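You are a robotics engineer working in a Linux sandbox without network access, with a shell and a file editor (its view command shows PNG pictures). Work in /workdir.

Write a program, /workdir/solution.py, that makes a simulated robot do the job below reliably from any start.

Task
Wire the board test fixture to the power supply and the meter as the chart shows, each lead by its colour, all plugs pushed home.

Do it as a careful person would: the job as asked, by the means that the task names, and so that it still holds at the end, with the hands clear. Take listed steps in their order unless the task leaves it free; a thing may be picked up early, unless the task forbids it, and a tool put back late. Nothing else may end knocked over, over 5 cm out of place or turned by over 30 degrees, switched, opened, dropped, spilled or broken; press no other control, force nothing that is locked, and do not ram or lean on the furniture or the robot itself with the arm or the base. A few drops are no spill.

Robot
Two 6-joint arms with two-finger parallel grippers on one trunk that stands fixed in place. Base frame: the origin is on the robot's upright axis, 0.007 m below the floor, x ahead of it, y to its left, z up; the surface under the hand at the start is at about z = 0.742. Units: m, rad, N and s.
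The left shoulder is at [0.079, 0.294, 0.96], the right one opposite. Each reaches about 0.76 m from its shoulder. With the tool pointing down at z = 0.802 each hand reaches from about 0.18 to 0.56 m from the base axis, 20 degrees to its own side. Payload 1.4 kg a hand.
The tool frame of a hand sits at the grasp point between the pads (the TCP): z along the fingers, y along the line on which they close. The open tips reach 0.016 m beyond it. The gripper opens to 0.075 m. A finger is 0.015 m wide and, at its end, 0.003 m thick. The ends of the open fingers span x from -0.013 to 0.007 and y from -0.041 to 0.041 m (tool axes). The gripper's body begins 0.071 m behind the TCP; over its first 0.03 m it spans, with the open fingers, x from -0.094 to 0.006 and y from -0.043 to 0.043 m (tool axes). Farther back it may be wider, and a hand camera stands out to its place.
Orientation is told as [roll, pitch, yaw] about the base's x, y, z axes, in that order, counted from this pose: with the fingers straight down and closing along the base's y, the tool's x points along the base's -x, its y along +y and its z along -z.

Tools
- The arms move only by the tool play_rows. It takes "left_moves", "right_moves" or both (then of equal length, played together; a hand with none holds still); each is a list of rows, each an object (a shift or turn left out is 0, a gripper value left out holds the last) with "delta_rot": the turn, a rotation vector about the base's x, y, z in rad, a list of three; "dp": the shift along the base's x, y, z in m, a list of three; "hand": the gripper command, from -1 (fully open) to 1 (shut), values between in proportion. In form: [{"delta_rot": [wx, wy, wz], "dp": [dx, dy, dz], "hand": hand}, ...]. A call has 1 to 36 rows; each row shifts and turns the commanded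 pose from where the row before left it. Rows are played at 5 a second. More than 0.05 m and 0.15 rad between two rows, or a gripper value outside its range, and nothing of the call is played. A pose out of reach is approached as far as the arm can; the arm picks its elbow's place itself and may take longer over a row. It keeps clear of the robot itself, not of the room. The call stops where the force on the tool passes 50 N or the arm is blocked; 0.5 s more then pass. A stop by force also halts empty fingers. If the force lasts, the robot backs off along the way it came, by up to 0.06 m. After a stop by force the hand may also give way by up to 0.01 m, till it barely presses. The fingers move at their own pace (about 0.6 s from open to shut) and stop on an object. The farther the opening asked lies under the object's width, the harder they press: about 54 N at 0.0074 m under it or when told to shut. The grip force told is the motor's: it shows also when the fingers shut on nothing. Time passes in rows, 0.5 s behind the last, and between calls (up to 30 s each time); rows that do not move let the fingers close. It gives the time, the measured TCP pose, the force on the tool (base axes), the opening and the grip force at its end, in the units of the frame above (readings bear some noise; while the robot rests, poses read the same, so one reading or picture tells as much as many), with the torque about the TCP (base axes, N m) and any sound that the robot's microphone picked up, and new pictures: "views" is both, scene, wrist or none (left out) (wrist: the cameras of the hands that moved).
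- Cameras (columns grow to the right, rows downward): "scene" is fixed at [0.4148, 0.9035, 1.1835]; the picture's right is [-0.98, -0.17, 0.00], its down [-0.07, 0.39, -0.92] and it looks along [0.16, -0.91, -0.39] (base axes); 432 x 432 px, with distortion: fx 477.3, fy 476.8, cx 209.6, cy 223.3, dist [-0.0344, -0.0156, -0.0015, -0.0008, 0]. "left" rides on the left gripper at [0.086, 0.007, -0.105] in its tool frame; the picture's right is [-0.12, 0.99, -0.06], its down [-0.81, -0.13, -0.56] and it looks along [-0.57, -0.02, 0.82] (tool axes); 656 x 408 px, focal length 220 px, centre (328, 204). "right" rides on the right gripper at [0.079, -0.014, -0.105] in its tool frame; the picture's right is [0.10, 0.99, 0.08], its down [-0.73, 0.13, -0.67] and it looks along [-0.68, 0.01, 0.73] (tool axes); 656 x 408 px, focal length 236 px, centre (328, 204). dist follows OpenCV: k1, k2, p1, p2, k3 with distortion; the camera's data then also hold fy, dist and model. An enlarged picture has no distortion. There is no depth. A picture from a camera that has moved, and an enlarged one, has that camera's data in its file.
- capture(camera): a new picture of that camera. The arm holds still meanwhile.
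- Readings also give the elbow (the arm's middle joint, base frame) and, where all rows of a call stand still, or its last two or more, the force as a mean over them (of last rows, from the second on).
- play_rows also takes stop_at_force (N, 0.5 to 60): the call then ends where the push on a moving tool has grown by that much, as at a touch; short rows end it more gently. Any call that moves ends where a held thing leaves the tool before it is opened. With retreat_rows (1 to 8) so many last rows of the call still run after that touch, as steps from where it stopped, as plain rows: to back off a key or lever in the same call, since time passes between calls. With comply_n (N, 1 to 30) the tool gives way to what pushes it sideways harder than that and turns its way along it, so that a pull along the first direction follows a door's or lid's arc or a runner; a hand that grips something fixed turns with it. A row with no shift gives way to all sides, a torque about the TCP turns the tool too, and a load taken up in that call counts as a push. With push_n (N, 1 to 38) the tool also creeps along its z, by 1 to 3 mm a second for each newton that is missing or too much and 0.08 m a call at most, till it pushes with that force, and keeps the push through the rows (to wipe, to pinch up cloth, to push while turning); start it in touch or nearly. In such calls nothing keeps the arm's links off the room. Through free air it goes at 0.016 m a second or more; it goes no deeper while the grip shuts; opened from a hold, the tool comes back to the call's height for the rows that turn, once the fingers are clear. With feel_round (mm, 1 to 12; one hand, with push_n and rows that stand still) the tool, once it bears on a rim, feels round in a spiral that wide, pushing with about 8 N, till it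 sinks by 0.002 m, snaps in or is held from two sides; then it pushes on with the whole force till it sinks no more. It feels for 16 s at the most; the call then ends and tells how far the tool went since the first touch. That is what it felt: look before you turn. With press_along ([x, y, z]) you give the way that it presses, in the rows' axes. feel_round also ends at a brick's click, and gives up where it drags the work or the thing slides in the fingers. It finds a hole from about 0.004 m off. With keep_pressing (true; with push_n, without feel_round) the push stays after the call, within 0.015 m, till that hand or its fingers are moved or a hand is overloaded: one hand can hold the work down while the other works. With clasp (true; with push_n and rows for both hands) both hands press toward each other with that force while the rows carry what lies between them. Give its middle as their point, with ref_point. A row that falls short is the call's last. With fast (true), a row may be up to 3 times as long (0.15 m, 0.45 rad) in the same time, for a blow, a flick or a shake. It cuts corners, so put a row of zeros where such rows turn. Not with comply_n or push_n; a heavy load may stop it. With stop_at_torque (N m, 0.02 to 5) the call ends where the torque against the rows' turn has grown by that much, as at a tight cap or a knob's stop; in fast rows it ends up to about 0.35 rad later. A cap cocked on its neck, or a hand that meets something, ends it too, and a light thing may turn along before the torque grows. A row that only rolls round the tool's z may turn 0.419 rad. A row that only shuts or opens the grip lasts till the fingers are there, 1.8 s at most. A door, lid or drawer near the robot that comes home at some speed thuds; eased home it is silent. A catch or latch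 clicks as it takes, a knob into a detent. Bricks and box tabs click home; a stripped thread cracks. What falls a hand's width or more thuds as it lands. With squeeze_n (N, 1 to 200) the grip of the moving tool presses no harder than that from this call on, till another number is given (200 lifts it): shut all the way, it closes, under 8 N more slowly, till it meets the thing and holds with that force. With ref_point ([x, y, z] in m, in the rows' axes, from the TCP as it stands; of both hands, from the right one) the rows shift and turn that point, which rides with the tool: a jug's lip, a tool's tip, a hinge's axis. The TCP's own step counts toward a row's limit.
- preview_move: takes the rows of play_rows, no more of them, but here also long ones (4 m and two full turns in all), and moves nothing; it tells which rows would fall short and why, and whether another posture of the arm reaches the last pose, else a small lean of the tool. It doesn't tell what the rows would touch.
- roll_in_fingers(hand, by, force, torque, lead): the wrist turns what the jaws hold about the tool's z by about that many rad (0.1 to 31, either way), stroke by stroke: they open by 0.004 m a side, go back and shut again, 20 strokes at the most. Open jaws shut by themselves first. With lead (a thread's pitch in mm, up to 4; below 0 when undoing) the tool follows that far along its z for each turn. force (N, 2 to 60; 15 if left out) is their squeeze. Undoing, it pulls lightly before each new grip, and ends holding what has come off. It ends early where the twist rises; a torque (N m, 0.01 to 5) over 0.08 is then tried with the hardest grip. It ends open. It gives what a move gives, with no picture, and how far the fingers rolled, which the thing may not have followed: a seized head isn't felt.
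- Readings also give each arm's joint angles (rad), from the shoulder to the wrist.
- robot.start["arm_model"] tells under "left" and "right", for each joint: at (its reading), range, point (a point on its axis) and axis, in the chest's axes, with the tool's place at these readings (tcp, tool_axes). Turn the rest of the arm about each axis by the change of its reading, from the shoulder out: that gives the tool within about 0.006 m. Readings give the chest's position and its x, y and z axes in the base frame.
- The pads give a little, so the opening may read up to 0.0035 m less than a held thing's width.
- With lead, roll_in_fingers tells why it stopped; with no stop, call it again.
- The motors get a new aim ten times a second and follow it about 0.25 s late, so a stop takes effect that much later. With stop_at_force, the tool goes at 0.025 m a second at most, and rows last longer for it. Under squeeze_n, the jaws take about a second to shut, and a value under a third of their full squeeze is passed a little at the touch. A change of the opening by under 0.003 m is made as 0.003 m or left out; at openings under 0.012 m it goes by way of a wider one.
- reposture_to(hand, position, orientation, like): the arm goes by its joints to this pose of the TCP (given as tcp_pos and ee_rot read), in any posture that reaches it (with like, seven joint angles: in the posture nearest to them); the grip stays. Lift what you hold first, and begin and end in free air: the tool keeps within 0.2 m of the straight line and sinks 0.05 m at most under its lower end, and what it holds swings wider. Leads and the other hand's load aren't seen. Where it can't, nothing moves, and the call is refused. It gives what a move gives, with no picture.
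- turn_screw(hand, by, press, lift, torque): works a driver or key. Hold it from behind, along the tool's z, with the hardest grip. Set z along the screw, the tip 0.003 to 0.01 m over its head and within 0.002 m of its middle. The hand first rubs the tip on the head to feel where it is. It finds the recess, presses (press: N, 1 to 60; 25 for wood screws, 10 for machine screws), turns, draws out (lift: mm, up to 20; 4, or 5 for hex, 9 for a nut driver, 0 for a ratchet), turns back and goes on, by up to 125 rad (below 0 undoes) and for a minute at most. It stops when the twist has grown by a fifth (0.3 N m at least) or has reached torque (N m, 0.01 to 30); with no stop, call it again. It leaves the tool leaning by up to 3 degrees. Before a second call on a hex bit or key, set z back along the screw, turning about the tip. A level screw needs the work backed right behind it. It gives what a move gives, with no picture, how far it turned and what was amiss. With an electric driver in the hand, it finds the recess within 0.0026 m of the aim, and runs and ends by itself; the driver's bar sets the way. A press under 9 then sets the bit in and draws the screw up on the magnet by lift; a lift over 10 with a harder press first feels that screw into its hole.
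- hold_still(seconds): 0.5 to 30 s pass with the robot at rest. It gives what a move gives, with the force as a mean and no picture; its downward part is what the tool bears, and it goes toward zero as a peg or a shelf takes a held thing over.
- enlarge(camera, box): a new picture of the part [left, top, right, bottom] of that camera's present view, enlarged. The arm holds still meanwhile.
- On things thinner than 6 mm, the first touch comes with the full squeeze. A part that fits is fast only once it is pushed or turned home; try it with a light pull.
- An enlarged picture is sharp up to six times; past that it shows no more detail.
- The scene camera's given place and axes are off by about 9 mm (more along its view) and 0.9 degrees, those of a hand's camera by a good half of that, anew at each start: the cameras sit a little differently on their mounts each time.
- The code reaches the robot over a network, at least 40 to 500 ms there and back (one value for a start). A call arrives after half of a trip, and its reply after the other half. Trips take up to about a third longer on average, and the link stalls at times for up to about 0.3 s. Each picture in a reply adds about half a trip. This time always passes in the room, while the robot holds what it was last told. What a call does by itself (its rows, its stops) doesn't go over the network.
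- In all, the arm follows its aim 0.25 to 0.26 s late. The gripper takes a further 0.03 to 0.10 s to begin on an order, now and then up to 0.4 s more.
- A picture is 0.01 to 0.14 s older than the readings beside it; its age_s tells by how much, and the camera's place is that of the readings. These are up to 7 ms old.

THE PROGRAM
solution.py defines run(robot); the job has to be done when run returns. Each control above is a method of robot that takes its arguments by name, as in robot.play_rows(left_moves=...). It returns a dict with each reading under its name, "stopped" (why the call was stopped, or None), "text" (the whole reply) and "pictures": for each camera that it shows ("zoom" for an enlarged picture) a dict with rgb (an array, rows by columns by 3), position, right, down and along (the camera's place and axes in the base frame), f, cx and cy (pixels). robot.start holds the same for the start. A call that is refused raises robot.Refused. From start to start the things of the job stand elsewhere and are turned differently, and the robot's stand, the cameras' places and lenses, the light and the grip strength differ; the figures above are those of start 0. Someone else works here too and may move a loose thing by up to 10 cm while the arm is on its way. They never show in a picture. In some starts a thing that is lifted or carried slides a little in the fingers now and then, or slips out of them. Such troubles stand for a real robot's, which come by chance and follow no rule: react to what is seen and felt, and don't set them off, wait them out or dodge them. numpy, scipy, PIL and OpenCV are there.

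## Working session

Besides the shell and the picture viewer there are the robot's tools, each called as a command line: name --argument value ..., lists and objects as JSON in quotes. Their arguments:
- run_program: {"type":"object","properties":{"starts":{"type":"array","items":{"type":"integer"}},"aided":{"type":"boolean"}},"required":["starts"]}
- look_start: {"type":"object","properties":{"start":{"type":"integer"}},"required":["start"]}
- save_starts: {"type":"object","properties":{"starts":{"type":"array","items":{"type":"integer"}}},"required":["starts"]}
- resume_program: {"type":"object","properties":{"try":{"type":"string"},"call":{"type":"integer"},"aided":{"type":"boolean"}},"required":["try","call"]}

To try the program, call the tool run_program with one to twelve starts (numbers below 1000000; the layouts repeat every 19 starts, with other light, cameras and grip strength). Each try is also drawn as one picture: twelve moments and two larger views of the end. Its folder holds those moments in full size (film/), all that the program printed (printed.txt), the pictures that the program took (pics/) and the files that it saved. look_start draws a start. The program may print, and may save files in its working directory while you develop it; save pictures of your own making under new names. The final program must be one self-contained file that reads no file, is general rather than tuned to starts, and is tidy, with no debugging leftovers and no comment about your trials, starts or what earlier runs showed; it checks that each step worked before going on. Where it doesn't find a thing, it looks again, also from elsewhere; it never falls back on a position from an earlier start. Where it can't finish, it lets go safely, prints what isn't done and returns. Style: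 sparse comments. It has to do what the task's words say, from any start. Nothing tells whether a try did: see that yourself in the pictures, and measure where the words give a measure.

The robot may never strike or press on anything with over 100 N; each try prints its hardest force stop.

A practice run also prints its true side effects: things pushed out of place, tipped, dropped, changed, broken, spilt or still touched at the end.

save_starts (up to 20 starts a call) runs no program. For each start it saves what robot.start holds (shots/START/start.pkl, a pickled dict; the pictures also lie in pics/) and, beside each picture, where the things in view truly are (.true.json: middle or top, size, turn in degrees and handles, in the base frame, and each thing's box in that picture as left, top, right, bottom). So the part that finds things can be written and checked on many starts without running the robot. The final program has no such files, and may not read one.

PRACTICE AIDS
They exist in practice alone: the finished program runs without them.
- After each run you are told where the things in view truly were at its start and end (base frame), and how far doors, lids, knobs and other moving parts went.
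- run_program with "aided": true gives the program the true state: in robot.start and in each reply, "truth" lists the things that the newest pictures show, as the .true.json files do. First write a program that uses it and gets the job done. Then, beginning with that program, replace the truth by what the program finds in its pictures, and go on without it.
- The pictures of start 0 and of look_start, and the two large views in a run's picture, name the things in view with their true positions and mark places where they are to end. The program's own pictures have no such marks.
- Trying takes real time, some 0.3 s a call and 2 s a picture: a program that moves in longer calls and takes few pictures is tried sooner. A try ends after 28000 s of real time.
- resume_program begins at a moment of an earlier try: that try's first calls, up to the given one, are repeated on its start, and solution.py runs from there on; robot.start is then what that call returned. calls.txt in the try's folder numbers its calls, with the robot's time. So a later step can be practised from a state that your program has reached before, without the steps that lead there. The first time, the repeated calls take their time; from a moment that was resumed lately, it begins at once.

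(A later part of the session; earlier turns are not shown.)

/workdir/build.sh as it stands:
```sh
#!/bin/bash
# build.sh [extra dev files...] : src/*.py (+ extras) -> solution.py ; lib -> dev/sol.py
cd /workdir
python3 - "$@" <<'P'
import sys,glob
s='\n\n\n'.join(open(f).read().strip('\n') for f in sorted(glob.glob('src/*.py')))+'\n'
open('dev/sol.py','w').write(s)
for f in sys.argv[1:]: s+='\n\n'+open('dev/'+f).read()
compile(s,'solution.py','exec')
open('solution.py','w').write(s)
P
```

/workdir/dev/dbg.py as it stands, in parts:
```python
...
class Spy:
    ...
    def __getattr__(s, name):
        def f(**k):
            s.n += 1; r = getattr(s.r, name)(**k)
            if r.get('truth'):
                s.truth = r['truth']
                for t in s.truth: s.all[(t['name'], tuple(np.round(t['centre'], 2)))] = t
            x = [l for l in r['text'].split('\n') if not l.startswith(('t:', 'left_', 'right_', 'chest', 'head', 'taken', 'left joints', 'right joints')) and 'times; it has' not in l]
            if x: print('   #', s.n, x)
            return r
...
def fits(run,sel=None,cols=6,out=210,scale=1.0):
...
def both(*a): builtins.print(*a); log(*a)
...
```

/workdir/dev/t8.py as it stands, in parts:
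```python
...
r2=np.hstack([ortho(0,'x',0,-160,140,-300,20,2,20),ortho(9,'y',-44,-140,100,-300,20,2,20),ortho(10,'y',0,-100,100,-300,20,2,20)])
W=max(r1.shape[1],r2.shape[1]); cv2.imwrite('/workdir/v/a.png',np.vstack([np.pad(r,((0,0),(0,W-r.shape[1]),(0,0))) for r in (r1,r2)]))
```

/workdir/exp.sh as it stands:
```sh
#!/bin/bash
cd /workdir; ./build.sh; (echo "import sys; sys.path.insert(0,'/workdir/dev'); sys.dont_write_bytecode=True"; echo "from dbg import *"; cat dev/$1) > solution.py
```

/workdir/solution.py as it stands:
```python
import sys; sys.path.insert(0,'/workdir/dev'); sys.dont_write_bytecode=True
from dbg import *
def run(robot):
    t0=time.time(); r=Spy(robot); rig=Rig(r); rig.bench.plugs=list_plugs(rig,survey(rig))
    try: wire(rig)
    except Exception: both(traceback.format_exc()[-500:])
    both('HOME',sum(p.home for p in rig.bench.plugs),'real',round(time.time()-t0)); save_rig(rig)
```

View /workdir/runs/025_start23/film.png

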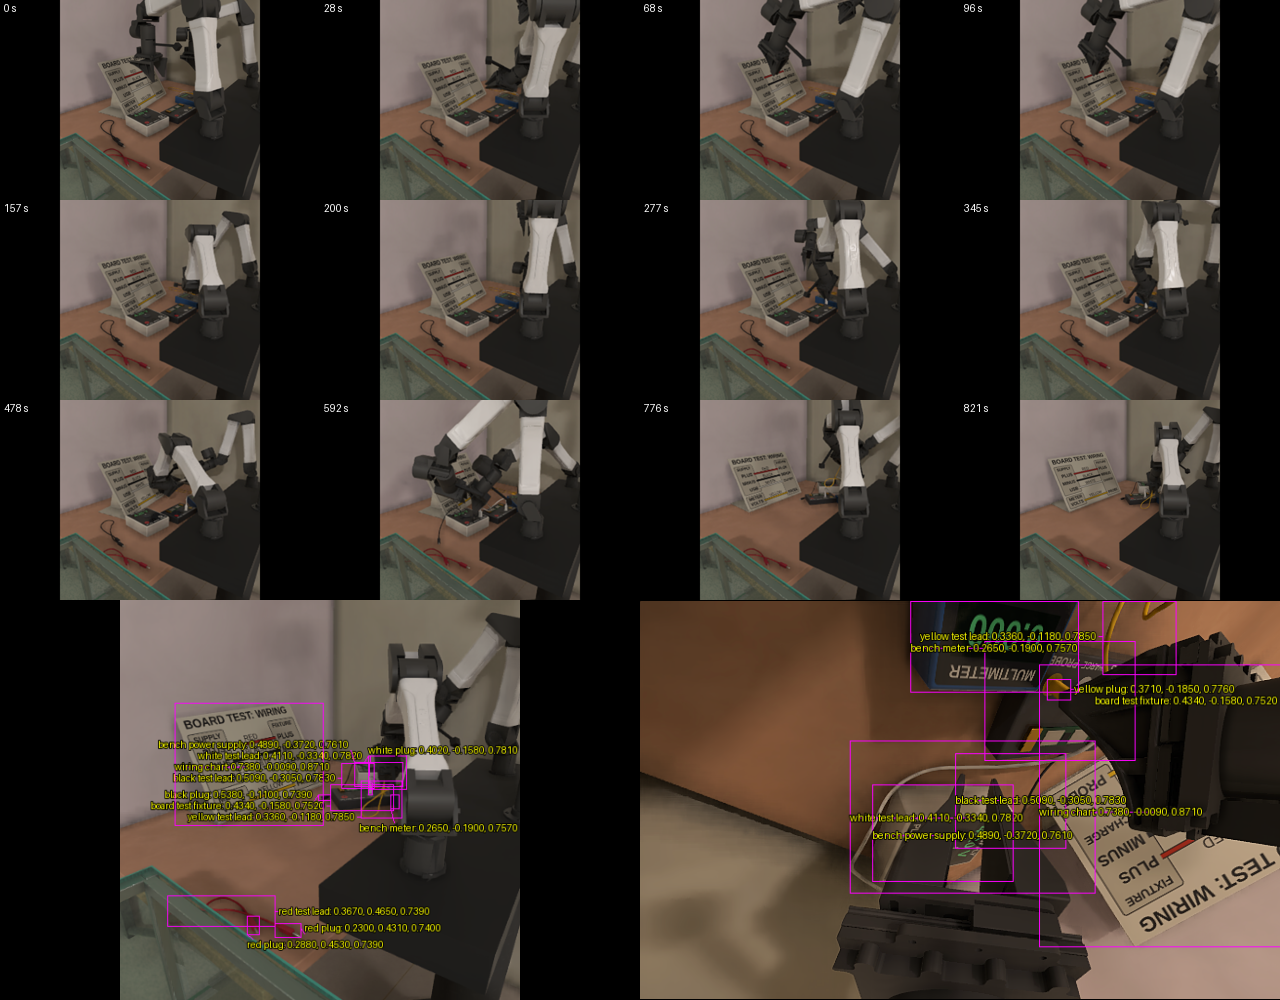

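```bash
cd /workdir && cut -c1-150 runs/025_start5/log.txt | grep -v "^saved" | grep -v " best " | head -170
```

```text
@46 t129 w>fCHARGE
 @80 right rear a98 r0 p[22.5  0.2 13.2] w 0.0113 cover 15.7
 @93 left front a179 r-90 p[-0.8  0.2  7.2] w 0.0067 cover 8.8
 @106 right rear a31 r-0 p[10.5 -0.1 28.9] w 0.0115 cover 13.4
 @190 left front a97 r180 p[-5.1  0.1 12.6] w 0.0115 cover 8.2
 @204 right rear a5 r180 p[ 2.7  0.3 30.1] w 0.0114 cover 13.7
    hover [ 0.2 -0.  -3.1]
    6 [ 0.5 -1.5  1.6] [ 0.2 -0.7  7. ]
    9 [ 0.1 -1.2  2.7] [0.  0.2 7.2]
    13 [-0.  -1.4  3.5] [-0.1  0.6 12.1]
    17 [ 0.2 -1.9  6.1] [ 0.5  1.  14.5]
   # 221 ['heard: snap']
    21 [-0.2 -1.6  8.8] [-1.7  0.1 19.3]
    seen [ 0.2 -0.1 -0.7]
@226 t523 w>sUSB
white lead to supply USB: the fingers did not close on the plug
@238 t551 w>sUSB
white lead to supply USB: the fingers did not close on the plug
@250 t580 w>sUSB
 @262 right rear a72 r-0 p[20.  -0.2 17.7] w 0.0155 cover 13.8
white lead to supply USB: the other hand can't take the plug
@266 t622 w>sUSB
 @278 right rear a73 r-0 p[19.5 -0.1 21.5] w 0.0144 cover 14.5
white lead to supply USB: the other hand can't take the plug
@282 t657 y>mVOLTS
 @294 right front a106 r-0 p[-1.1  0.2 12.7] w 0.0095 cover 9.5
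 @307 left rear a26 r-90 p[11.1 -0.4 30.5] w 0.0095 cover 15.3
    hover [-0.1  0.5 -2.5]
    6 [0.6 2.2 1. ] [-0.8  0.6  5.4]
    9 [1.4 2.8 1.8] [1.4 0.  9.7]
    13 [1.7 3.3 2.5] [-0.1 -1.3 14.1]
    seen [  0.3  -0.5 -12.5]
    hover [0.5 0.3 0.2]
    6 [0.7 0.6 4.9] [ 0.8 -2.3  4.1]
    9 [0.8 1.2 9.1] [ 1.4 -0.7  8.2]
    13 [ 1.6  2.7 11.4] [-1.4  1.5 11.7]
    17 [ 2.3  3.3 12.8] [ 0.1 -1.  16.1]
   # 335 ['heard: snap']
    21 [ 3.5  6.1 18.8] [ 1.2 -0.8 20.2]
    seen [-0.  -0.4 -0. ]
@339 t778 y>fPROBE
 @352 right front a73 r0 p[-15.8  -0.3   9.4] w 0.0092 cover 6.4
 @365 left rear a42 r180 p[14.7  0.  26.3] w 0.0098 cover 13.5
yellow lead to fixture PROBE: could not line the plug up
@398 t901 y>fPROBE
 @411 right rear a-98 r-90 p[-30.8   0.5   8.1] w 0.0098 cover 11.9
 @428 left front a-135 r90 p[-2.  -0.4 13.8] w 0.0097 cover 7.2
 @449 right rear a22 r-0 p[ 7.5  0.3 29.6] w 0.0096 cover 13.2
    hover [-1.8 -0.9 -5. ]
    6 [1.9 1.1 0.4] [-0.6  0.8  2.5]
    9 [0.8 0.6 3.3] [ 0.4 -0.1  1.4]
    13 [2.  1.2 7.9] [1.3 2.2 5.9]
    17 [ 2.7  2.2 10.3] [ 0.2 -0.3 13.2]
   # 468 ['heard: snap']
    21 [ 3.4  2.6 13.8] [ 1.2  2.3 15. ]
    seen [0. 0. 0.]
@473 t1061 r>sPLUS
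 @485 left front a76 r-0 p[-13.    0.2   9.9] w 0.0094 cover 8.9
 @498 right rear a43 r179 p[16.1  0.3 27.1] w 0.0097 cover 15.0
    hover [-0.3 -0.8 -2.4]
    6 [-1.8 -2.1  1.7] [-0.5 -0.9  7.7]
    9 [-2.5 -2.7  2.7] [-0.3 -0.5  9.7]
    13 [-4.9 -2.6  4.9] [-1.6 -2.  12.4]
    17 [-5.6 -3.4  6.4] [-1.5 -3.1 16.9]
    21 [-8.4 -4.3 10. ] [-1.3 -2.1 20.9]
    25 [-11.3  -4.9  16.9] [-0.5 -2.1 24.9]
   # 518 ['stops so far: 1', 'stopped in row 5 (right hand): the arm was blocked; the commanded pose is now the measured one']
red lead to supply PLUS: the right arm stopped: stopped in row 5 (right hand): the arm was blocked; the commanded pose is now the measured one
   # 519 ['stops so far: 1']
   # 520 ["right hand out of reach, approached as far as the arm can: row 7 (row 7: the arm would meet the robot's body; short by 0.005 m and 0.017 ra
   # 521 ['stops so far: 1']
   # 522 ["right hand out of reach, approached as far as the arm can: row 1 (row 1: the arm would meet the robot's body; short by 0.003 m and 0.017 ra
@522 t1170 r>sPLUS
   # 523 ['stops so far: 1']
   # 524 ['stops so far: 1']
   # 527 ['stops so far: 1']
   # 529 ['stops so far: 1']
   # 531 ['stops so far: 1']
   # 533 ['stops so far: 1']
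   # 536 ['stops so far: 1']
red lead to supply PLUS: no hand can get at the plug
@537 t1205 r>sPLUS
   # 538 ['stops so far: 1']
   # 541 ['stops so far: 1']
red lead to supply PLUS: no hand can get at the plug
@542 t1214 r>sPLUS
   # 543 ['stops so far: 1']
   # 546 ['stops so far: 1']
red lead to supply PLUS: no hand can get at the plug
@547 t1224 r>fPLUS
   # 548 ['stops so far: 1']
   # 551 ['stops so far: 1']
   # 553 ['stops so far: 1']
   # 554 ['stops so far: 1']
   # 556 ['stops so far: 1']
   # 557 ['stops so far: 1']
   # 558 ['stops so far: 1']
 @559 left front a-66 r179 p[ 1.7  0.4 13.6] w 0.0096 cover 7.8
   # 560 ['stops so far: 1']
   # 561 ['stops so far: 1']
   # 562 ['stops so far: 1']
   # 564 ['stops so far: 1']
   # 566 ['stops so far: 1']
   # 568 ['stops so far: 1']
   # 569 ['stops so far: 1']
   # 570 ['stops so far: 1']
   # 571 ['stops so far: 1']
 @572 right rear a45 r-180 p[12.8 -0.  29.2] w 0.0095 cover 14.2
   # 573 ['stops so far: 1']
   # 577 ['stops so far: 1']
   # 578 ['stops so far: 1']
   # 580 ['stops so far: 1']
   # 581 ['stops so far: 1']
   # 585 ['stops so far: 1']
   # 586 ['stops so far: 1']
   # 588 ['stops so far: 1']
   # 592 ['stops so far: 1']
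   # 593 ['stops so far: 1']
   # 595 ['stops so far: 1']
   # 599 ['stops so far: 1']
   # 600 ['stops so far: 1']
red lead to fixture PLUS: could not line the plug up
   # 602 ['stops so far: 1']
   # 603 ['stops so far: 1']
   # 604 ['stops so far: 1']
   # 605 ['stops so far: 1']
@605 t1348 r>fPLUS
   # 606 ['stops so far: 1']
   # 607 ['stops so far: 1']
   # 610 ['stops so far: 1']
   # 612 ['stops so far: 1']
   # 613 ['stops so far: 1']
   # 615 ['stops so far: 1']
   # 616 ['stops so far: 1']
   # 617 ['stops so far: 1']
 @618 left front a95 r-0 p[-3.3 -0.6 12.5] w 0.0098 cover 10.1
   # 619 ['stops so far: 1']
   # 620 ['stops so far: 1']
   # 621 ['stops so far: 1']
   # 623 ['stops so far: 1']
   # 625 ['stops so far: 1']
   # 627 ['stops so far: 1']
   # 628 ['stops so far: 1']
   # 629 ['stops so far: 1']
   # 630 ['stops so far: 1']
 @631 right rear a5 r-0 p[ 2.   0.  32.3] w 0.0097 cover 15.9
   # 632 ['stops so far: 1']
   # 633 ['stops so far: 1']
   # 637 ['stops so far: 1']
   # 638 ['stops so far: 1']
   # 640 ['stops so far: 1']
   # 641 ['stops so far: 1']
   # 645 ['stops so far: 1']
   # 646 ['stops so far: 1']
   # 650 ['stops so far: 1']
   # 651 ['stops so far: 1']
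   # 653 ['stops so far: 1']
   # 657 ['stops so far: 1']
   # 658 ['stops so far: 1']
   # 662 ['stops so far: 1']
   # 663 ['stops so far: 1']
   # 665 ['stops so far: 1']
   # 669 ['stops so far: 1']
   # 670 ['stops so far: 1']
red lead to fixture PLUS: could not line the plug up
   # 672 ['stops so far: 1']
   # 673 ['stops so far: 1']
   # 674 ['stops so far: 1']
@674 t1488 r>fPLUS
   # 675 ['stops so far: 1']
```

View /workdir/runs/025_start5/film.png

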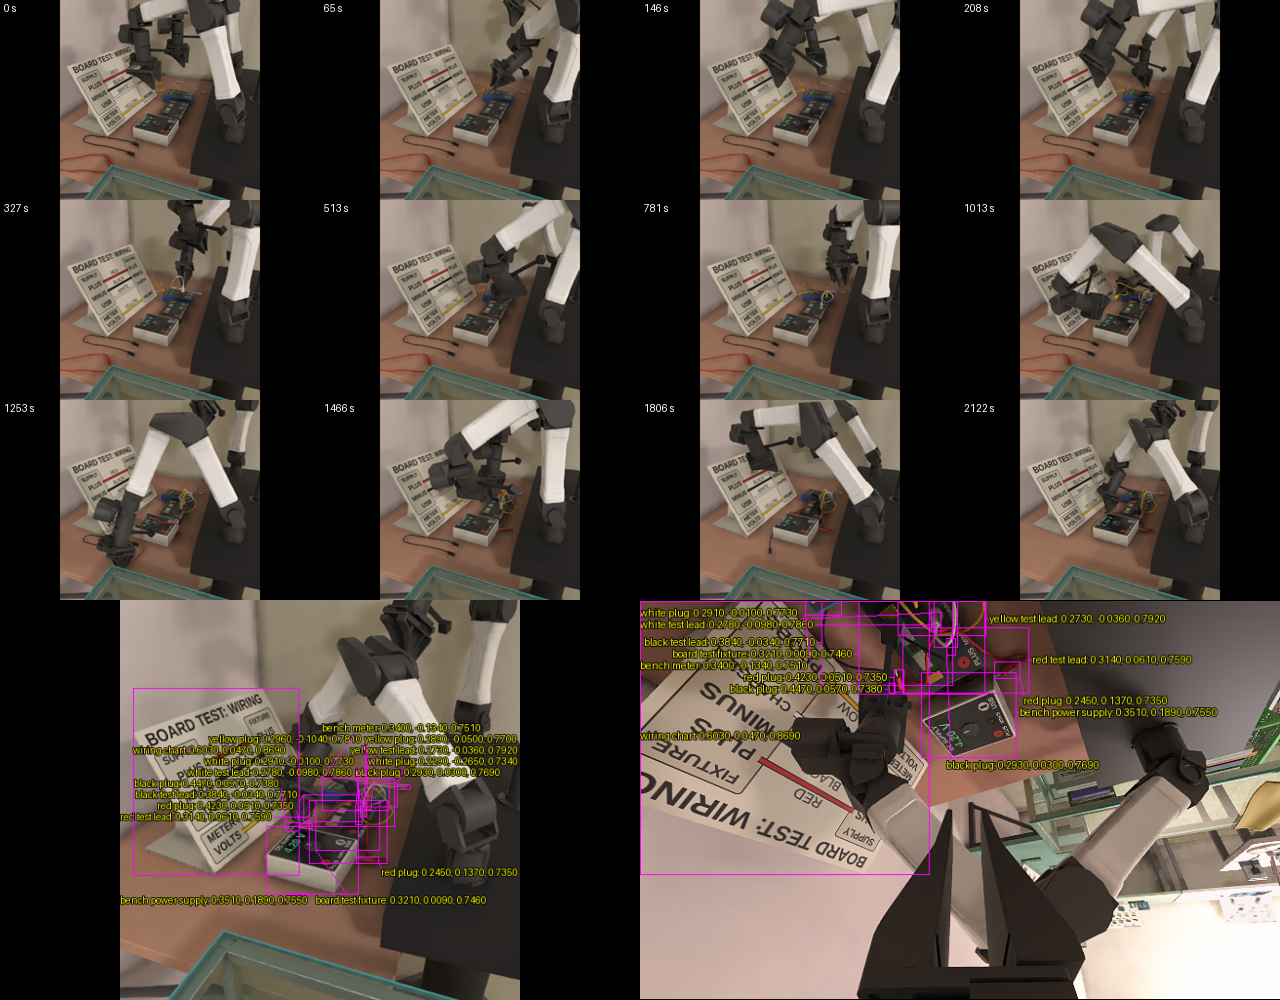

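```bash
cd /workdir && cat > pics.py <<'E'
#!/usr/bin/env python3
# pics.py run from to [cols scale step]
import sys,glob,cv2,numpy as np
run=sys.argv[1]; rng=[tuple(map(int,x.split('-'))) for x in sys.argv[2].split(',')]; cols=int(sys.argv[3]) if len(sys.argv)>3 else 4; sc=float(sys.argv[4]) if len(sys.argv)>4 else .5
calls=[l.split() for l in open(f'/workdir/runs/{run}/calls.txt') if l[:1].isdigit()]
pc=[int(c[0]) for c in calls if c[3] in('enlarge','capture')]
fs=sorted([f for f in glob.glob(f'/workdir/runs/{run}/pics/*.png') if '/000_' not in f],key=lambda f:int(f.split('/')[-1].split('_')[0]))
pc=pc[-len(fs):]; fs=fs[-len(pc):]
ims=[]
for c,f in zip(pc,fs):
    if any(r[0]<=c<=r[-1] for r in rng):
        im=cv2.resize(cv2.imread(f)[::-1,::-1],None,fx=sc,fy=sc,interpolation=cv2.INTER_AREA); im=np.uint8((im/255.)**.7*255); cv2.putText(im,str(c),(4,14),0,.5,(0,255,255)); ims.append(im)
H=max(i.shape[0] for i in ims);W=max(i.shape[1] for i in ims)
ims=[cv2.copyMakeBorder(i,0,H-i.shape[0],0,W-i.shape[1],0) for i in ims]
while len(ims)%cols: ims.append(ims[0]*0)
cv2.imwrite('/workdir/v/a.png',np.vstack([np.hstack(ims[i:i+cols]) for i in range(0,len(ims),cols)])); print(len(ims))
E
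chmod +x pics.py; ./pics.py 025_start5 106-122,365-372,572-578,631-646 5 0.42; cat src/30_panel.py; head -c 1500 src/15_prints.py
```

```text
30
# ---------------------------------------------------------------- instruments

# Width, depth and height of each case and the places of its sockets, in mm at scale 1.
CASES = {
    "supply": ((132, 151, 49.1), {"PLUS": (-40, -46), "MINUS": (0, -46), "USB": (40, -46)}),
    "fixture": ((166, 109, 30), {"PLUS": (-60, -28), "MINUS": (-20, -28), "CHARGE": (20, -28), "PROBE": (60, -28)}),
    "meter": ((94, 156, 41.4), {"VOLTS": (-22, -48), "AMPS": (22, -48)}),
}
FITTINGS = {"supply": (-22, 22, -24, 24), "fixture": (-72, 72, -4, 48), "meter": (-24, 24, -26, 24)}
SLOTS = {"USB": (2.45, 6.2), "CHARGE": (1.7, 4.5)}
DOT = 0.2 * MM
ART = np.array([[DOT, 0, -431.5 * DOT], [0, -DOT, 399.5 * DOT], [0, 0, 1]])


def unpack(code, rows, columns):
    bits = np.unpackbits(np.frombuffer(zlib.decompress(base64.b64decode(code)), np.uint8))
    return np.bitwise_xor.accumulate(bits[:rows * columns].reshape(rows, columns), axis=0)


class Panel:
    """The top face of an instrument: its print, its sockets and where it stands."""

    def __init__(self, name):
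        self.name = name
        self.size = np.array(CASES[name][0]) * MM
        self.sockets = {label: np.array([x, y, 0]) * MM for label, (x, y) in CASES[name][1].items()}
        self.place = None
        self.patches = []
        art = np.zeros((800, 864), np.float32)
        x, y = np.meshgrid((np.arange(864) - 431.5) / 5, (399.5 - np.arange(800)) / 5)
        for label, (sx, sy) in CASES[name][1].items():
            r = np.hypot(x - sx, y - sy)
            if label == "MINUS":
                art += (r < 3.1) & (r > 2.3)
                self.patches.append((sx - 6, sx + 6, sy - 6, sy + 6))
                continue
            hole = r < 2.2
            if label in SLOTS:
                hole = (abs(x - sx) < SLOTS[label][0] + 0.2) & (abs(y - sy) < SLOTS[label][1] + 0.2)
            art += 0.85 * ((r < 10.08) & ~hole)
            self.patches.append((sx - 14, sx + 14, sy - 12.5, sy + 14))
        for (x0, x1, y0, y1), code in PRINT[name].values():
            art[400 - 5 * y1:400 - 5 * y0, 432 + 5 * x0:432 + 5 * x1] = unpack(code, 5 * (y1 - y0), 5 * (x1 - x0))
            cuts = np.linspace(x0, x1, round((x1 - x0) / 19) + 1)
            self.patches += [(a, b, y0, y1) for a, b in zip(cuts, cuts[1:])]
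        self.patches = np.array([[(a, c), (b, c), (b, d), (a, d)] for a, b, c, d in self.patches]) * MM
        self.arts = [cv2.resize(art, None, fx=0.5 ** k, fy=0.5 ** k, interpolation=cv2.INTER_AREA) for k in range(4)]

    def frame(self, bench, place=None):
        """Panel to world, with the scale in it."""
        x, y, yaw = self.place if place is None else place
        return pose(rz(yaw) * bench.scale, [x, y, bench.z + self.size[2] * bench.scale])

    def draw(self, H, size):
        """The print as a camera would see it through the homography H."""
        middle = self.patches.mean(axis=(0, 1))
        ends = cv2.perspectiveTransform(np.array([[middle, middle + [DOT, 0], middle + [0, DOT]]]), H)[0]
        per_dot = np.linalg.norm(ends[1:] - ends[0], axis=1).max()
        over = 3 if per_dot < 0.8 else 2
        level = int(np.clip(np.floor(-np.log2(per_dot * over)), 0, 3))
        k = 2 ** level
        coarse = np.array([[k, 0, (k - 1) / 2], [0, k, (k - 1) / 2], [0, 0, 1]])
        fine = np.array([[over, 0, (over - 1) / 2], [0, over, (over - 1) / 2], [0, 0, 1]])
        big = cv2.warpPerspective(self.arts[level], fine @ H @ ART @ coarse, (size[0] * over, size[1] * over))
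        return blur(cv2.resize(big, size, interpolation=cv2.INTER_AREA), 0.8)

    def scores(self, view, frame, reach):
        """For each patch of print in view: its middle, its expected pixel and its match at each shift."""
        corners = apply(frame, np.dstack([self.patches, np.zeros(self.patches.shape[:2])]))
        uv = view.project(corners)
        areas = np.array([cv2.contourArea(np.float32(np.clip(quad, -1e4, 1e4))) for quad in uv])
        seen = np.flatnonzero(view.shows(corners, -reach // 3).all(axis=1) & (areas > 40))
        if len(seen) == 0 or view.T[2, 3] < frame[2, 3] + 5 * MM:
            return []
        low = np.floor(uv[seen].min(axis=(0, 1))).astype(int) - 2
        size = np.ceil(uv[seen].max(axis=(0, 1))).astype(int) + 3 - low
        model = self.draw(np.array([[1, 0, -low[0]], [0, 1, -low[1]], [0, 0, 1]]) @ view.homography(frame), tuple(size))
        pad = 2 * reach + 4
        grey = cv2.copyMakeBorder(blur(view.grey, 0.5), pad, pad, pad, pad, cv2.BORDER_REFLECT)
        found = []
        for i in seen:
            (x0, y0), (x1, y1) = np.floor(uv[i].min(axis=0)).astype(int), np.ceil(uv[i].max(axis=0)).astype(int) + 1
            mask = np.zeros((y1 - y0, x1 - x0), np.float32)
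            cv2.fillConvexPoly(mask, np.int32(np.round(uv[i] - [x0, y0])), 1.0)
            patch = model[y0 - low[1]:y1 - low[1], x0 - low[0]:x1 - low[0]]
            n = mask.sum()
            patch = (patch - (patch * mask).sum() / n) * mask
            area = grey[y0 + pad - reach:y1 + pad + reach, x0 + pad - reach:x1 + pad + reach]
            area = area - area.mean()
            dot, total, squares = (cv2.matchTemplate(a, b, cv2.TM_CCORR)
                                   for a, b in ((area, patch), (area, mask), (area * area, mask)))
            spread = np.sqrt(np.maximum(squares - total ** 2 / n, 16 * n))
            middle = np.r_[self.patches[i].mean(axis=0), 0]
            found.append((middle, view.project(apply(frame, middle)), dot / (spread * np.linalg.norm(patch) + 1e-6)))
        return found

    def match(self, view, frame, reach, least=0.75):
        """Points of the panel and the pixels at which the picture shows them."""
        found = self.scores(view, frame, reach)
        points, pixels = [], []
        if found:
            play = max(2, reach // 5)
            kernel = np.ones((2 * play + 1, 2 * play + 1))
            votes = sum(cv2.dilate(np.maximum(s - 0.5, 0) ** 2, kernel) for _, _, s in found)
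            x, y = cv2.minMaxLoc(blur(votes, play / 2))[3]
            x0, y0 = max(x - play - 2, 0), max(y - play - 2, 0)
            for middle, expected, s in found:
                score, at = summit(s[y0:y + play + 3, x0:x + play + 3])
                if score > least:
                    points.append(middle)
                    pixels.append(expected + at + [x0, y0] - reach)
        return np.reshape(points, (-1, 3)), np.reshape(pixels, (-1, 2))


def resect(view, points, pixels, prior, shift, twist):
    """The camera's pose from known points, held near the prior by so many m and rad."""
    noise = 0.12 * np.sqrt(view.f / 240)
    spread = np.repeat([shift, twist], 3)

    def errors(d):
        e = (view.project(points, nudged(prior, d * spread)) - pixels) / noise
        size = np.linalg.norm(e, axis=1, keepdims=True)
        return np.r_[(e / (1 + (size / 2) ** 2) ** 0.3).ravel(), d]

    d = least_squares(errors, gap(prior, view.T) / spread, max_nfev=25).x
    T = nudged(prior, d * spread)
    return T, np.linalg.norm(view.project(points, T) - pixels, axis=1) < 5 * noise


def track(view, panel, frame, slack):
    """Matches of a panel's print in a view whose pose may be off by the slack, in m at the panel."""
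    prior = view.T
    distance = max(np.linalg.norm(frame[:3, 3] - prior[:3, 3]), 0.1)
    reach = int(np.clip(slack * view.f / distance, 5, 70))
    try:
        for reach, least in ((reach, 0.62), (max(reach // 4, 4), 0.7), (3, 0.8)):
            points, pixels = panel.match(view, frame, reach, least)
            if len(points) < 3:
                return points[:0], pixels[:0]
            view.T, good = resect(view, apply(frame, points), pixels, prior, slack / 2, slack * 2)
    finally:
        view.T = prior
    if good.sum() < 3:
        good[:] = False
    return points[good], pixels[good]
PRINT = {
    "fixture": {
        "PLUS": ((-78, -43, -52, -41),
            "eNrNVDFywyAQXCSPRKGxKV1kbOUHKl14xnpKnuAyna/Ms3gKT8gLROAQCiDazEQFHKuD29tFAv7r01ur0X676EoQbn75WAGfkGcXacJw"
            "xgmXkH5ct5EfPtCGVZMc6CCxR2UVHUtUrmczarNcPAwnCpPxpynsG9NiDdQhFJA5B1mT4N3U0HvSaHzmqoQRjWwVx2VuIPiMy0P67pLl"
            "RLat2VNwDdy4ZoeZUnTwM3uXot1e82MudnSNIppywHYe5XQD+y5rsF1znnnf2pd52MSxTTMqxajoe6sI3vRfpQXKqa5k1RuZa+06FBhn"
            "Ga9IMExg8goO0Fva1S5uMALUL6kqTcOMqSS1Oh9v9C86Cyr8Dt+IQ6cUFeyihk/ngiNv1jBe1DfvL7GW1qn5Wpii/rs/ww8QaTL2"),
        "MINUS": ((-39, -2, -52, -41),
            "eNrdVEFOwzAQHDem8QHBHjmgNogPcOwJwk/6jHLCVT9mlY/kCZG49FAV1l7bcZI+AGGpijpZz8zOrgL8//PAP3UBPt0aG+AVJ+CM+rtn"
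            "GBYt0fa5Q2MPwB6PWHq4CTcbkzgIXBkgmIKaECvDUQXsqxYTI5QgE6niqc9lVebXyrbzbrSWmzTRZKSZAJG9K6xkTXs9q/S+TVKC3obH"
            "i/y7yRLKReEt83mJcEFjNaIcEurFXzOStD7x7DtrsphDohy6WkrnlGJKfXRSSJM27+WmGiYgZ1eiWROVTRlK8uPYXJR0o1FR3gzxs7ua"
            "6vtxMsYh5tmEPdwKq6XUpla8qbzLs534cKDqYMsG/bZWMJp33bsyunRi4jNv5yJgBm7mJLwhGbzdR+rWB7Hxg9gCb/YJX9Vd3WN94rHz"
            "qvWVk+BXOYkfNldf/tQ34RcJ8TKQ"),
        "CHARGE": ((1, 39, -52, -41),
            "eNrtUztyhDAMfTKeXReZ2F1SZBafIMMJiI/CMVI6Va7FUcgNKCl2cOQPXsi2KVfDYEnW5/EkgIf8o3werLMvyvMFPbSnK9qwgH4mCnyC"
            "xhMkHFSMecMrhhyucJJJsdEgv/kdpOGDkmFUdEQRh6bWVVVPNp0SFDxoFdBh4qwx1/OpllKyFJK4pXJNp2xBw8hiwyElCLxsQY0vsFDR"
            "5tSEXsnDbZKPJX9shkxhPtLnuqJ0N5+0HoGx6nAIlbv3vdg7Dy1MXVMMU/AHL3aelkliZLXmeeYyfa3wXj8vUlyilCFZRxLJ+YOg5ba0"
     
```

View /workdir/v/a.png

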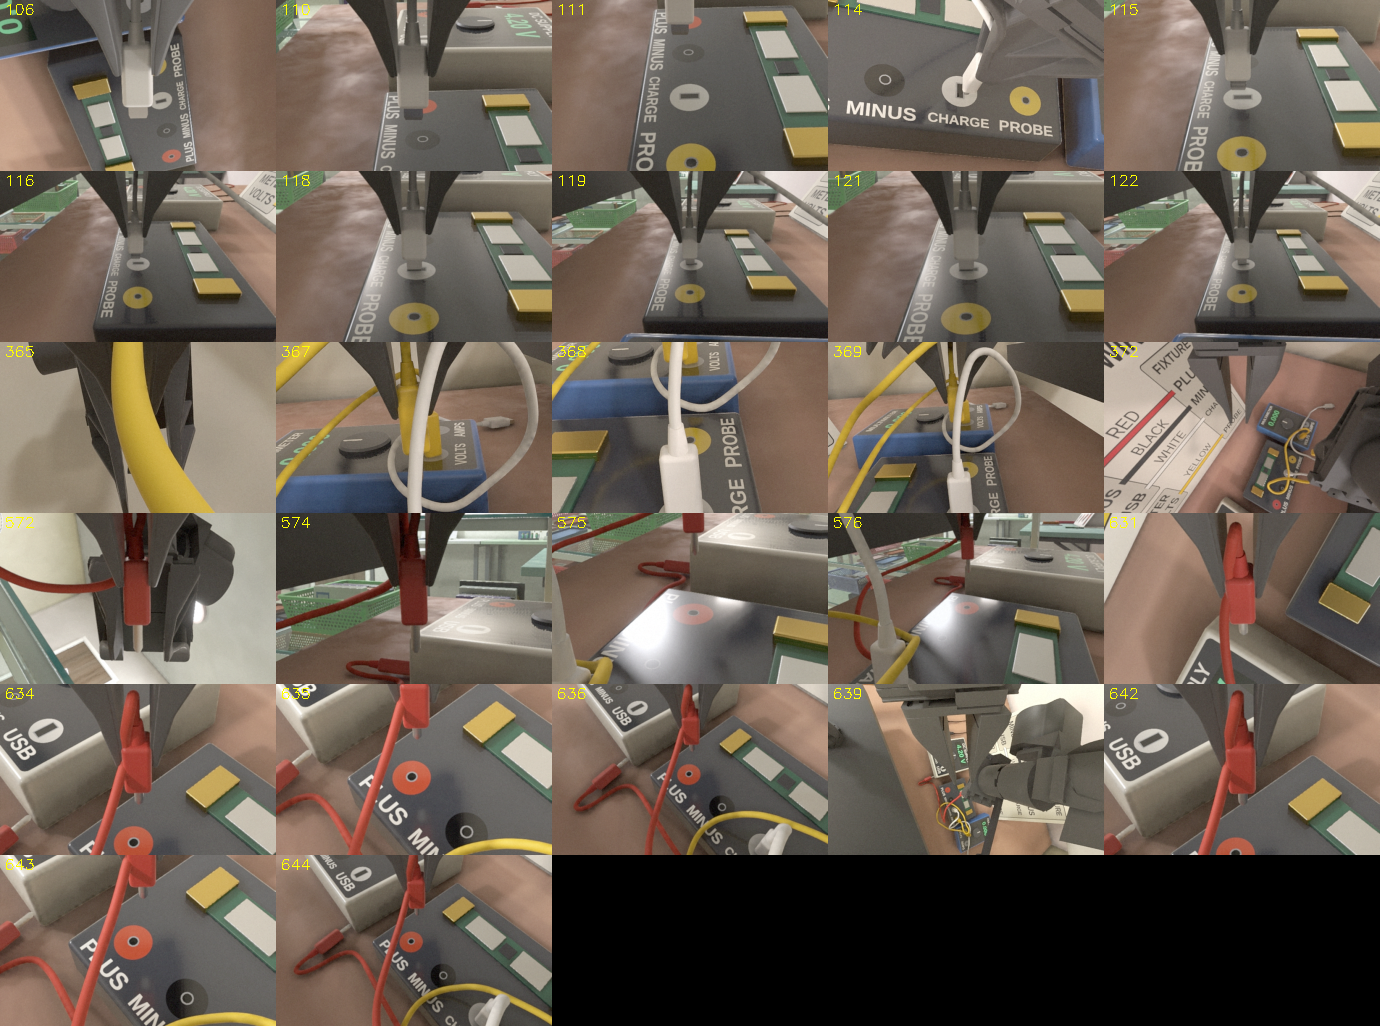

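```bash
cd /workdir && sed -i "s/and 'times; it has' not in l/and 'times; it has' not in l and 'stops so far' not in l/" dev/dbg.py; cut -c1-110 runs/025_start5/log.txt | grep -v "^saved" | grep -v "stops so far" | awk '/^@46/,/@80/; /^@226/,/^@282/; /^@674/,/^@770/'
```

```text
@46 t129 w>fCHARGE
  0 best white d [ 0.9 -0.7  0.6] [ 0.7 -0.3  2.9] q [0.92 0.67 0.6 ]
  1 best white d [-0.7  0.4 -0.1] [-0.1  0.2 -1.1] q [0.86 0.57 0.48]
  2 best white d [ 3.9 -0.5  2.7] [-4.3  1.9 -4.3] q [0.53 0.22 0.48]
  3 best white d [ 0.2 -2.6  1.5] [-5.3  0.1  0.5] q [0.55 0.24 0.46]
  4 best white d [-0.4  0.3  0.2] [ 5.4 -0.2 -1.6] q [0.55 0.25 0.33]
  5 best white d [ 1.   0.9 -3.3] [ -4.   -2.2 -12.9] q [0.62 0.14 0.4 ]
  6 best white d [ 0.4 -0.4 -5.6] [ 0.9  2.7 -7.7] q [0.61 0.29 0.39]
  7 best white d [ 2.2 -0.5 -0.1] [-1.  -2.4 13.4] q [0.58 0.3  0.33]
  8 best white d [ 0.2 -1.6  2.2] [-3.9 -1.6 -2.4] q [0.57 0.22 0.44]
  9 best white d [0.5 1.1 0. ] [-0.9  0.5 -2.4] q [0.56 0.24 0.4 ]
  10 best white d [-0.2  0.6 -0.1] [ 1.8 -1.3 -0.5] q [0.58 0.17 0.32]
  11 best white d [-1.2  2.2 -2.2] [-2.6  1.6  3.6] q [0.62 0.06 0.27]
  12 best white d [0.2 0.3 5. ] [ 6.9  9.  -4.3] q [0.59 0.4  0.57]
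  13 best white d [-0.4 -0.3  1.2] [ 4.6 -0.4  0. ] q [0.51 0.17 0.34]
  14 best white d [0.3 4.1 5.5] [-6.8 -1.3 -3.4] q [0.91 0.66 0.83]
  15 best white d [-0.1  0.3  1.5] [ 0.3  1.4 -0.7] q [0.82 0.63 0.64]
  16 best white d [0.6 0.3 0.6] [0.3 0.1 0.4] q [0.88 0.82 0.88]
  17 best white d [-2.6  0.2  2.3] [0.2 2.9 0.3] q [0.87 0.71 0.68]
 @80 right rear a98 r0 p[22.5  0.2 13.2] w 0.0113 cover 15.7
@226 t523 w>sUSB
  48 best white d [ 0.5  2.6 -0. ] [-4.2 -5.2 -2.7] q [0.92 0.86 0.51]
  49 best white d [-0.7 -0.2  0.5] [  0.6 -12.4   1.2] q [0.88 0.69 0.69]
  50 best white d [-0.2 -0.5 -1.1] [0.7 0.6 0.1] q [0.87 0.62 0.65]
white lead to supply USB: the fingers did not close on the plug
@238 t551 w>sUSB
  51 best white d [-1.3  1.  -0.2] [-2.6 -4.5 -4.5] q [0.87 0.81 0.77]
  52 best white d [ 0.8 -0.1  0.1] [  1.1 -13.6   4.1] q [0.92 0.86 0.6 ]
  53 best white d [ 0.  -1.7 -1.3] [0.7 1.  0.1] q [0.86 0.62 0.6 ]
white lead to supply USB: the fingers did not close on the plug
@250 t580 w>sUSB
  54 best white d [1.4 0.9 1.1] [ -1.  -11.8  -0.1] q [0.91 0.86 0.81]
  55 best white d [-0.7 -0.6  0.2] [-0.  -4.3 -0.3] q [0.8  0.88 0.7 ]
  56 best white d [-0.4 -1.6 -0.6] [0.  0.1 0.1] q [0.9  0.55 0.72]
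  57 best white d [ 0.5 -0.2  0.5] [-0.3 -3.3 -0.4] q [0.58 0.59 0.74]
 @262 right rear a72 r-0 p[20.  -0.2 17.7] w 0.0155 cover 13.8
white lead to supply USB: the other hand can't take the plug
@266 t622 w>sUSB
  58 best white d [1.5 1.4 1.7] [-2.1 -6.2 -1. ] q [0.92 0.86 0.81]
  59 best white d [-0.6  0.  -0.3] [ 0.  -3.6  2.9] q [0.88 0.85 0.66]
  60 best white d [-0.3  0.6  0.3] [-0.3 -0.2 -0.8] q [0.91 0.62 0.71]
  61 best white d [ 1.  -0.1  1. ] [ 0.4  8.1 -0.1] q [0.82 0.63 0.78]
 @278 right rear a73 r-0 p[19.5 -0.1 21.5] w 0.0144 cover 14.5
white lead to supply USB: the other hand can't take the plug
@282 t657 y>mVOLTS
@674 t1488 r>fPLUS
  155 best red d [ 0.6  1.8 -5.5] [  0.7  -3.4 -27.1] q [0.9  0.53 0.67]
  156 best red d [ 1.7 -0.6 -0.7] [-2.4 -7.  23.6] q [0.94 0.93 0.7 ]
  157 best red d [-0.   0.5 -1.2] [-0.3 -0.   0.9] q [0.9  0.58 0.48]
red lead to fixture PLUS: the fingers did not close on the plug
@687 t1520 r>fPLUS
  158 best red d [-1.7 -1.8  3.3] [ 1.9 -2.4 -6.1] q [0.62 0.88 0.09]
  159 best red d [-0.5  0.2 -0.2] [-0.2 -0.6 -0.1] q [0.62 0.89 0.09]
  160 best red d [ 1.2 -0.5  0.6] [ 0.4  1.5 -0.4] q [0.78 0.94 0.42]
red lead to fixture PLUS: no hand can get at the plug
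@692 t1529 b>fMINUS
  161 best black d [ 0.7  5.3 -1.4] [-0.2  2.4  2. ] q [0.56 0.03 0.24]
  162 best black d [-0.   0.8 -0.2] [-1.4 -8.1 14.6] q [0.58 0.05 0.42]
  163 best black d [-0.8 -0.5 -1.2] [0.3 1.4 3.9] q [0.59 0.08 0.41]
  164 best black d [ 0.5 -1.9 -2.5] [ 0.4 -3.9 -2.2] q [0.47 0.07 0.34]
  165 best black d [ 3.6  1.9 -2.9] [ 1.8 -3.3 -4.1] q [0.49 0.07 0.35]
  166 best black d [ 0.2 -6.3 -0.9] [-1.7  2.3  4.2] q [0.27 0.56 0.41]
  167 best black d [-1.7 -4.3  2.3] [ -5.4   2.6 -32.6] q [0.49 0.01 0.62]
  168 best black d [ 0.8  0.8 -0.6] [-5.  -4.6  7.6] q [0.66 0.04 0.31]
  169 best black d [1.5 0.2 0.2] [ 0.  -3.6  0.9] q [0.65 0.05 0.29]
  170 best black d [ 1.5  0.4 -0.2] [ 0.4 -8.2  1.6] q [0.5  0.07 0.36]
  171 best black d [ 0.5 -1.3  2.5] [ 1.3 -4.6 -1.6] q [0.46 0.06 0.33]
  172 best black d [ 0.8 -0.1 -0.3] [-0.2 -1.5  1.3] q [0.47 0.05 0.31]
  173 best black d [ 0.3 -3.  -0.1] [  4.9   2.4 -28.6] q [0.51 0.72 0.47]
  174 best black d [ 0.5 -0.6 -0.6] [ -0.8  -5.6 -14.9] q [0.58 0.72 0.52]
  175 best black d [-1.1 -0.2  1. ] [ 0.4  4.1 -0.5] q [0.66 0.73 0.67]
  176 best black d [-1.1 -1.6 -1.9] [-0.4  0.4  1.2] q [0.8  0.75 0.76]
  177 best black d [-0.5  0.4  1.9] [-0.3  1.1 -0.1] q [0.8  0.72 0.74]
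 @735 left front a96 r-0 p[-3.5  0.4 12.1] w 0.0096 cover 9.9
  178 best black d [-0.4 -0.4  0.5] [ 0.4 -1.5 -0.1] q [0.81 0.76 0.76]
  179 best black d [ 1.9 -0.1  3.5] [-0.1 -2.5 -0. ] q [0.77 0.48 0.9 ]
  180 best black d [ 0.1 -0.8  0.1] [ 0.1 -0.3 -0.1] q [0.75 0.22 0.91]
  181 best black d [-0.9  0.   1.4] [-0.2 -0.3  0.2] q [0.82 0.19 0.84]
 @748 right rear a24 r-180 p[10.4 -0.  31.3] w 0.0095 cover 15.8
  182 best black d [-1.7 -0.2 -1.1] [ 0.1  0.2 -0.2] q [0.79 0.88 0.67]
  183 best black d [-2.1  0.3 -1.7] [ 0.3  2.8 -1.9] q [0.5  0.42 0.63]
  184 best black d [ 0.1 -0.1 -0.1] [ 0.1 -0.1  0. ] q [0.62 0.22 0.72]
    hover [ 0.3 -0.4 -2.5]
    6 [-1.5 -1.2  1.9] [1.  0.9 3.7]
    9 [-1.1 -1.2  8.2] [-0.8 -0.3  4.4]
    13 [-1.4 -0.9 10.7] [ 1.1  1.3 11.3]
    17 [-2.7 -2.  13. ] [-0.6 -0.7 15.5]
    21 [-3.9 -3.8 17.8] [ 0.2  2.2 19. ]
  185 best black d [ 0.  -0.2  0.1] [ 0. -0. -0.] q [0.66 0.8  0.26]
    seen [ 0.6 -0.   0.4]
@770 t1699 b>sMINUS
```

```bash
cd /workdir/dev && python3 -c "
from dbg import *
fits('025_start5', [1,2,5,7,9,12,14,49,50,52,53,56,57,156,157,160,161,163,165,166,168,171,173], 8, 170)
"
```

```text
(no output)
```

View /workdir/v/a.png

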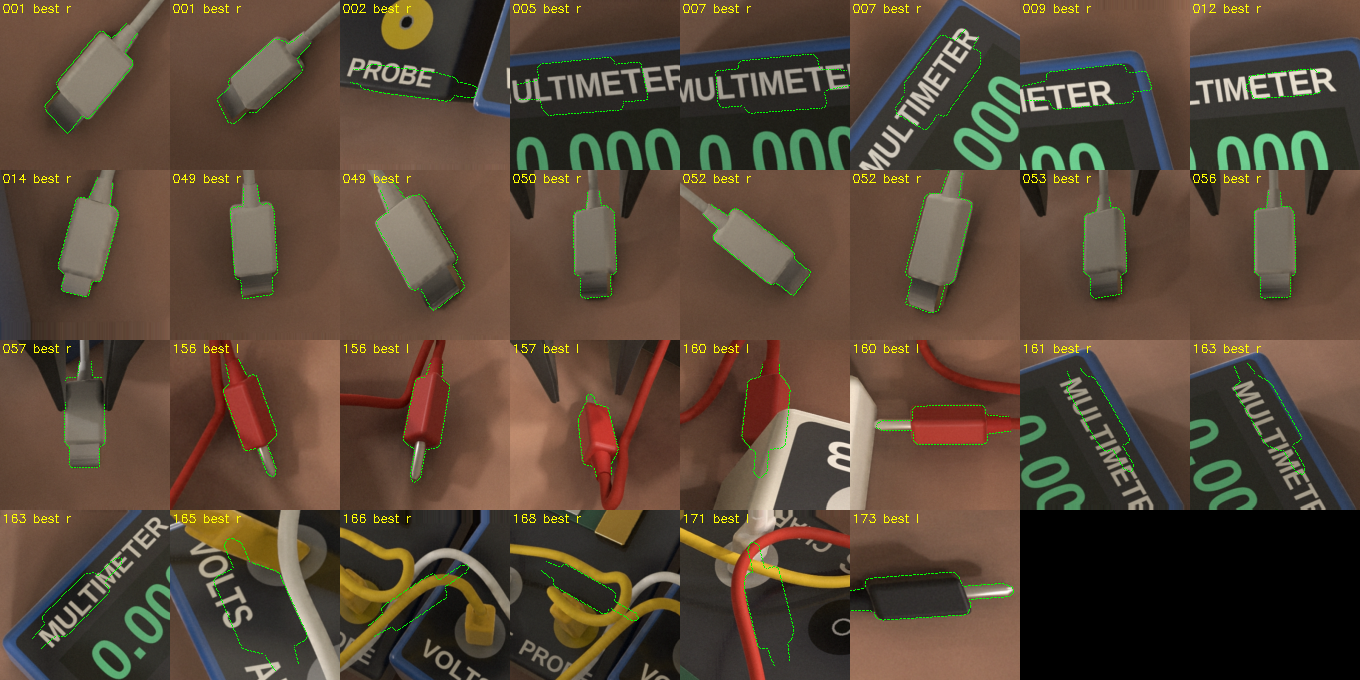

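```bash
cd /workdir && cat > dev/x1.py <<'E'
def run(robot):
    def go(rows):
        r=robot.play_rows(right_moves=rows); both(r['t'],r['right_tcp_pos'],r['right_gripper_width'],[l for l in r['text'].split('\n') if 'short' in l or 'stop' in l]); return r
    go([{'dp':[0,0,-.03]}]*3)
    r=go([{'dp':[-.04,0,0]}]*4+[{'dp':[0,0.02,0],'hand':0}]*2); both(list(r.keys()))
    go([{'dp':[0,0,0],'hand':.5}]*3)
    go([{'dp':[.03,0,0]}]*2)
    go([{'dp':[0,0,.04]}]*4)
    go([{'dp':[.045,0,0]}]*9+[{'dp':[0,0.02,0],'hand':0}]*2)
    go([{'dp':[-.03,0,0]}]*2)
    both(robot.preview_move(right_moves=[{'dp':[-.03,0,0]}])['text'][:600])
E
./exp.sh x1.py
```

```text
(no output)
```

run_program --starts '[0]' --aided true

```text
start 0: the program ran to its end; ended at 10 s after 8 calls; force stops 0; side effects: none; picture: runs/026_start0/film.png
truly, at the start (base frame, m): red test lead middle [0.563, 0.362, 0.746]; red plug middle [0.45, 0.423, 0.748], turned 48.0 degrees; red plug middle [0.47, 0.46, 0.747], turned 56.0 degrees; black test lead middle [0.557, 0.379, 0.745]; black plug middle [0.448, 0.303, 0.747], turned 111.0 degrees; black plug middle [0.43, 0.343, 0.747], turned 114.0 degrees; white test lead middle [0.588, -0.203, 0.76]; white plug middle [0.505, -0.279, 0.746], turned 151.0 degrees; white plug middle [0.488, -0.27, 0.749], turned 141.0 degrees; yellow test lead middle [0.565, -0.321, 0.745]; yellow plug middle [0.497, -0.435, 0.747], turned 131.0 degrees; yellow plug middle [0.473, -0.411, 0.747], turned 155.0 degrees; bench meter middle [0.517, -0.15, 0.765], turned -102.0 degrees; bench power supply middle [0.573, 0.218, 0.769], turned -86.0 degrees; board test fixture middle [0.526, 0.024, 0.761], turned -93.0 degrees
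truly, at the end (base frame, m): red test lead middle [0.563, 0.362, 0.746]; red plug middle [0.45, 0.423, 0.748], turned 48.0 degrees; red plug middle [0.47, 0.46, 0.747], turned 56.0 degrees; black test lead middle [0.557, 0.379, 0.745]; black plug middle [0.448, 0.303, 0.747], turned 111.0 degrees; black plug middle [0.43, 0.343, 0.747], turned 114.0 degrees; white test lead middle [0.588, -0.203, 0.76]; white plug middle [0.505, -0.279, 0.746], turned 151.0 degrees; white plug middle [0.488, -0.27, 0.749], turned 141.0 degrees; yellow test lead middle [0.565, -0.321, 0.745]; yellow plug middle [0.497, -0.435, 0.747], turned 131.0 degrees; yellow plug middle [0.473, -0.411, 0.747], turned 155.0 degrees; bench power supply middle [0.573, 0.218, 0.769], turned -86.0 degrees; board test fixture middle [0.526, 0.024, 0.761], turned -93.0 degrees; bench meter middle [0.517, -0.15, 0.765], turned -102.0 degrees
1.3 [0.3092, -0.1311, 0.8828] 0.0751 []
3.3 [0.1452, -0.096, 0.8777] 0.0381 []
['stopped', 'text', 't', 'left_tcp_pos', 'left_ee_rot', 'left_wrist_force', 'left_wrist_torque', 'left_gripper_width', 'left_grip_force', 'left_joint angles', 'left_elbow', 'right_tcp_pos', 'right_ee_rot', 'right_wrist_force', 'right_wrist_torque', 'right_gripper_width', 'right_grip_force', 'right_joint angles', 'right_elbow', "right joints allow a turn about the tool's z of", 'chest position', 'chest axes', 'truth', 'pictures']
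4.9 [0.1453, -0.0958, 0.8772] 0.019 []
6.2 [0.206, -0.0928, 0.8777] 0.019 []
7.7 [0.2072, -0.0937, 1.0325] 0.019 []
8.7 [0.2165, -0.0923, 1.0352] 0.019 ['right hand out of reach, approached as far as the arm can: row 1 (row 1: joint 4 at its end (1 is at the shoulder); short by 0.034 m and 0.0 rad)']
9.8 [0.1599, -0.091, 1.0359] 0.019 []
every row is in reach
```

```bash
cd /workdir && ./pics.py 025_start5 1-46 4 0.52; ls dev; grep -l preview dev/*.py
```

```text
24
base.py
chart.npy
dbg.py
e1.py
e10.py
e2.py
e3.py
e4.py
e5.py
e6.py
e7.py
e8.py
e9.py
full.py
mkchart.py
mkpanel.py
mkpanel2.py
mkpanel3.py
panels.pkl
panels2.pkl
poses.pkl
prints.py
sol.py
t.py
t10.py
t11.py
t12.py
t13.py
t14.py
t15.py
t2.py
t3.py
t4.py
t5.py
t6.py
t7.py
t8.py
t9.py
x1.py
dev/x1.py
```

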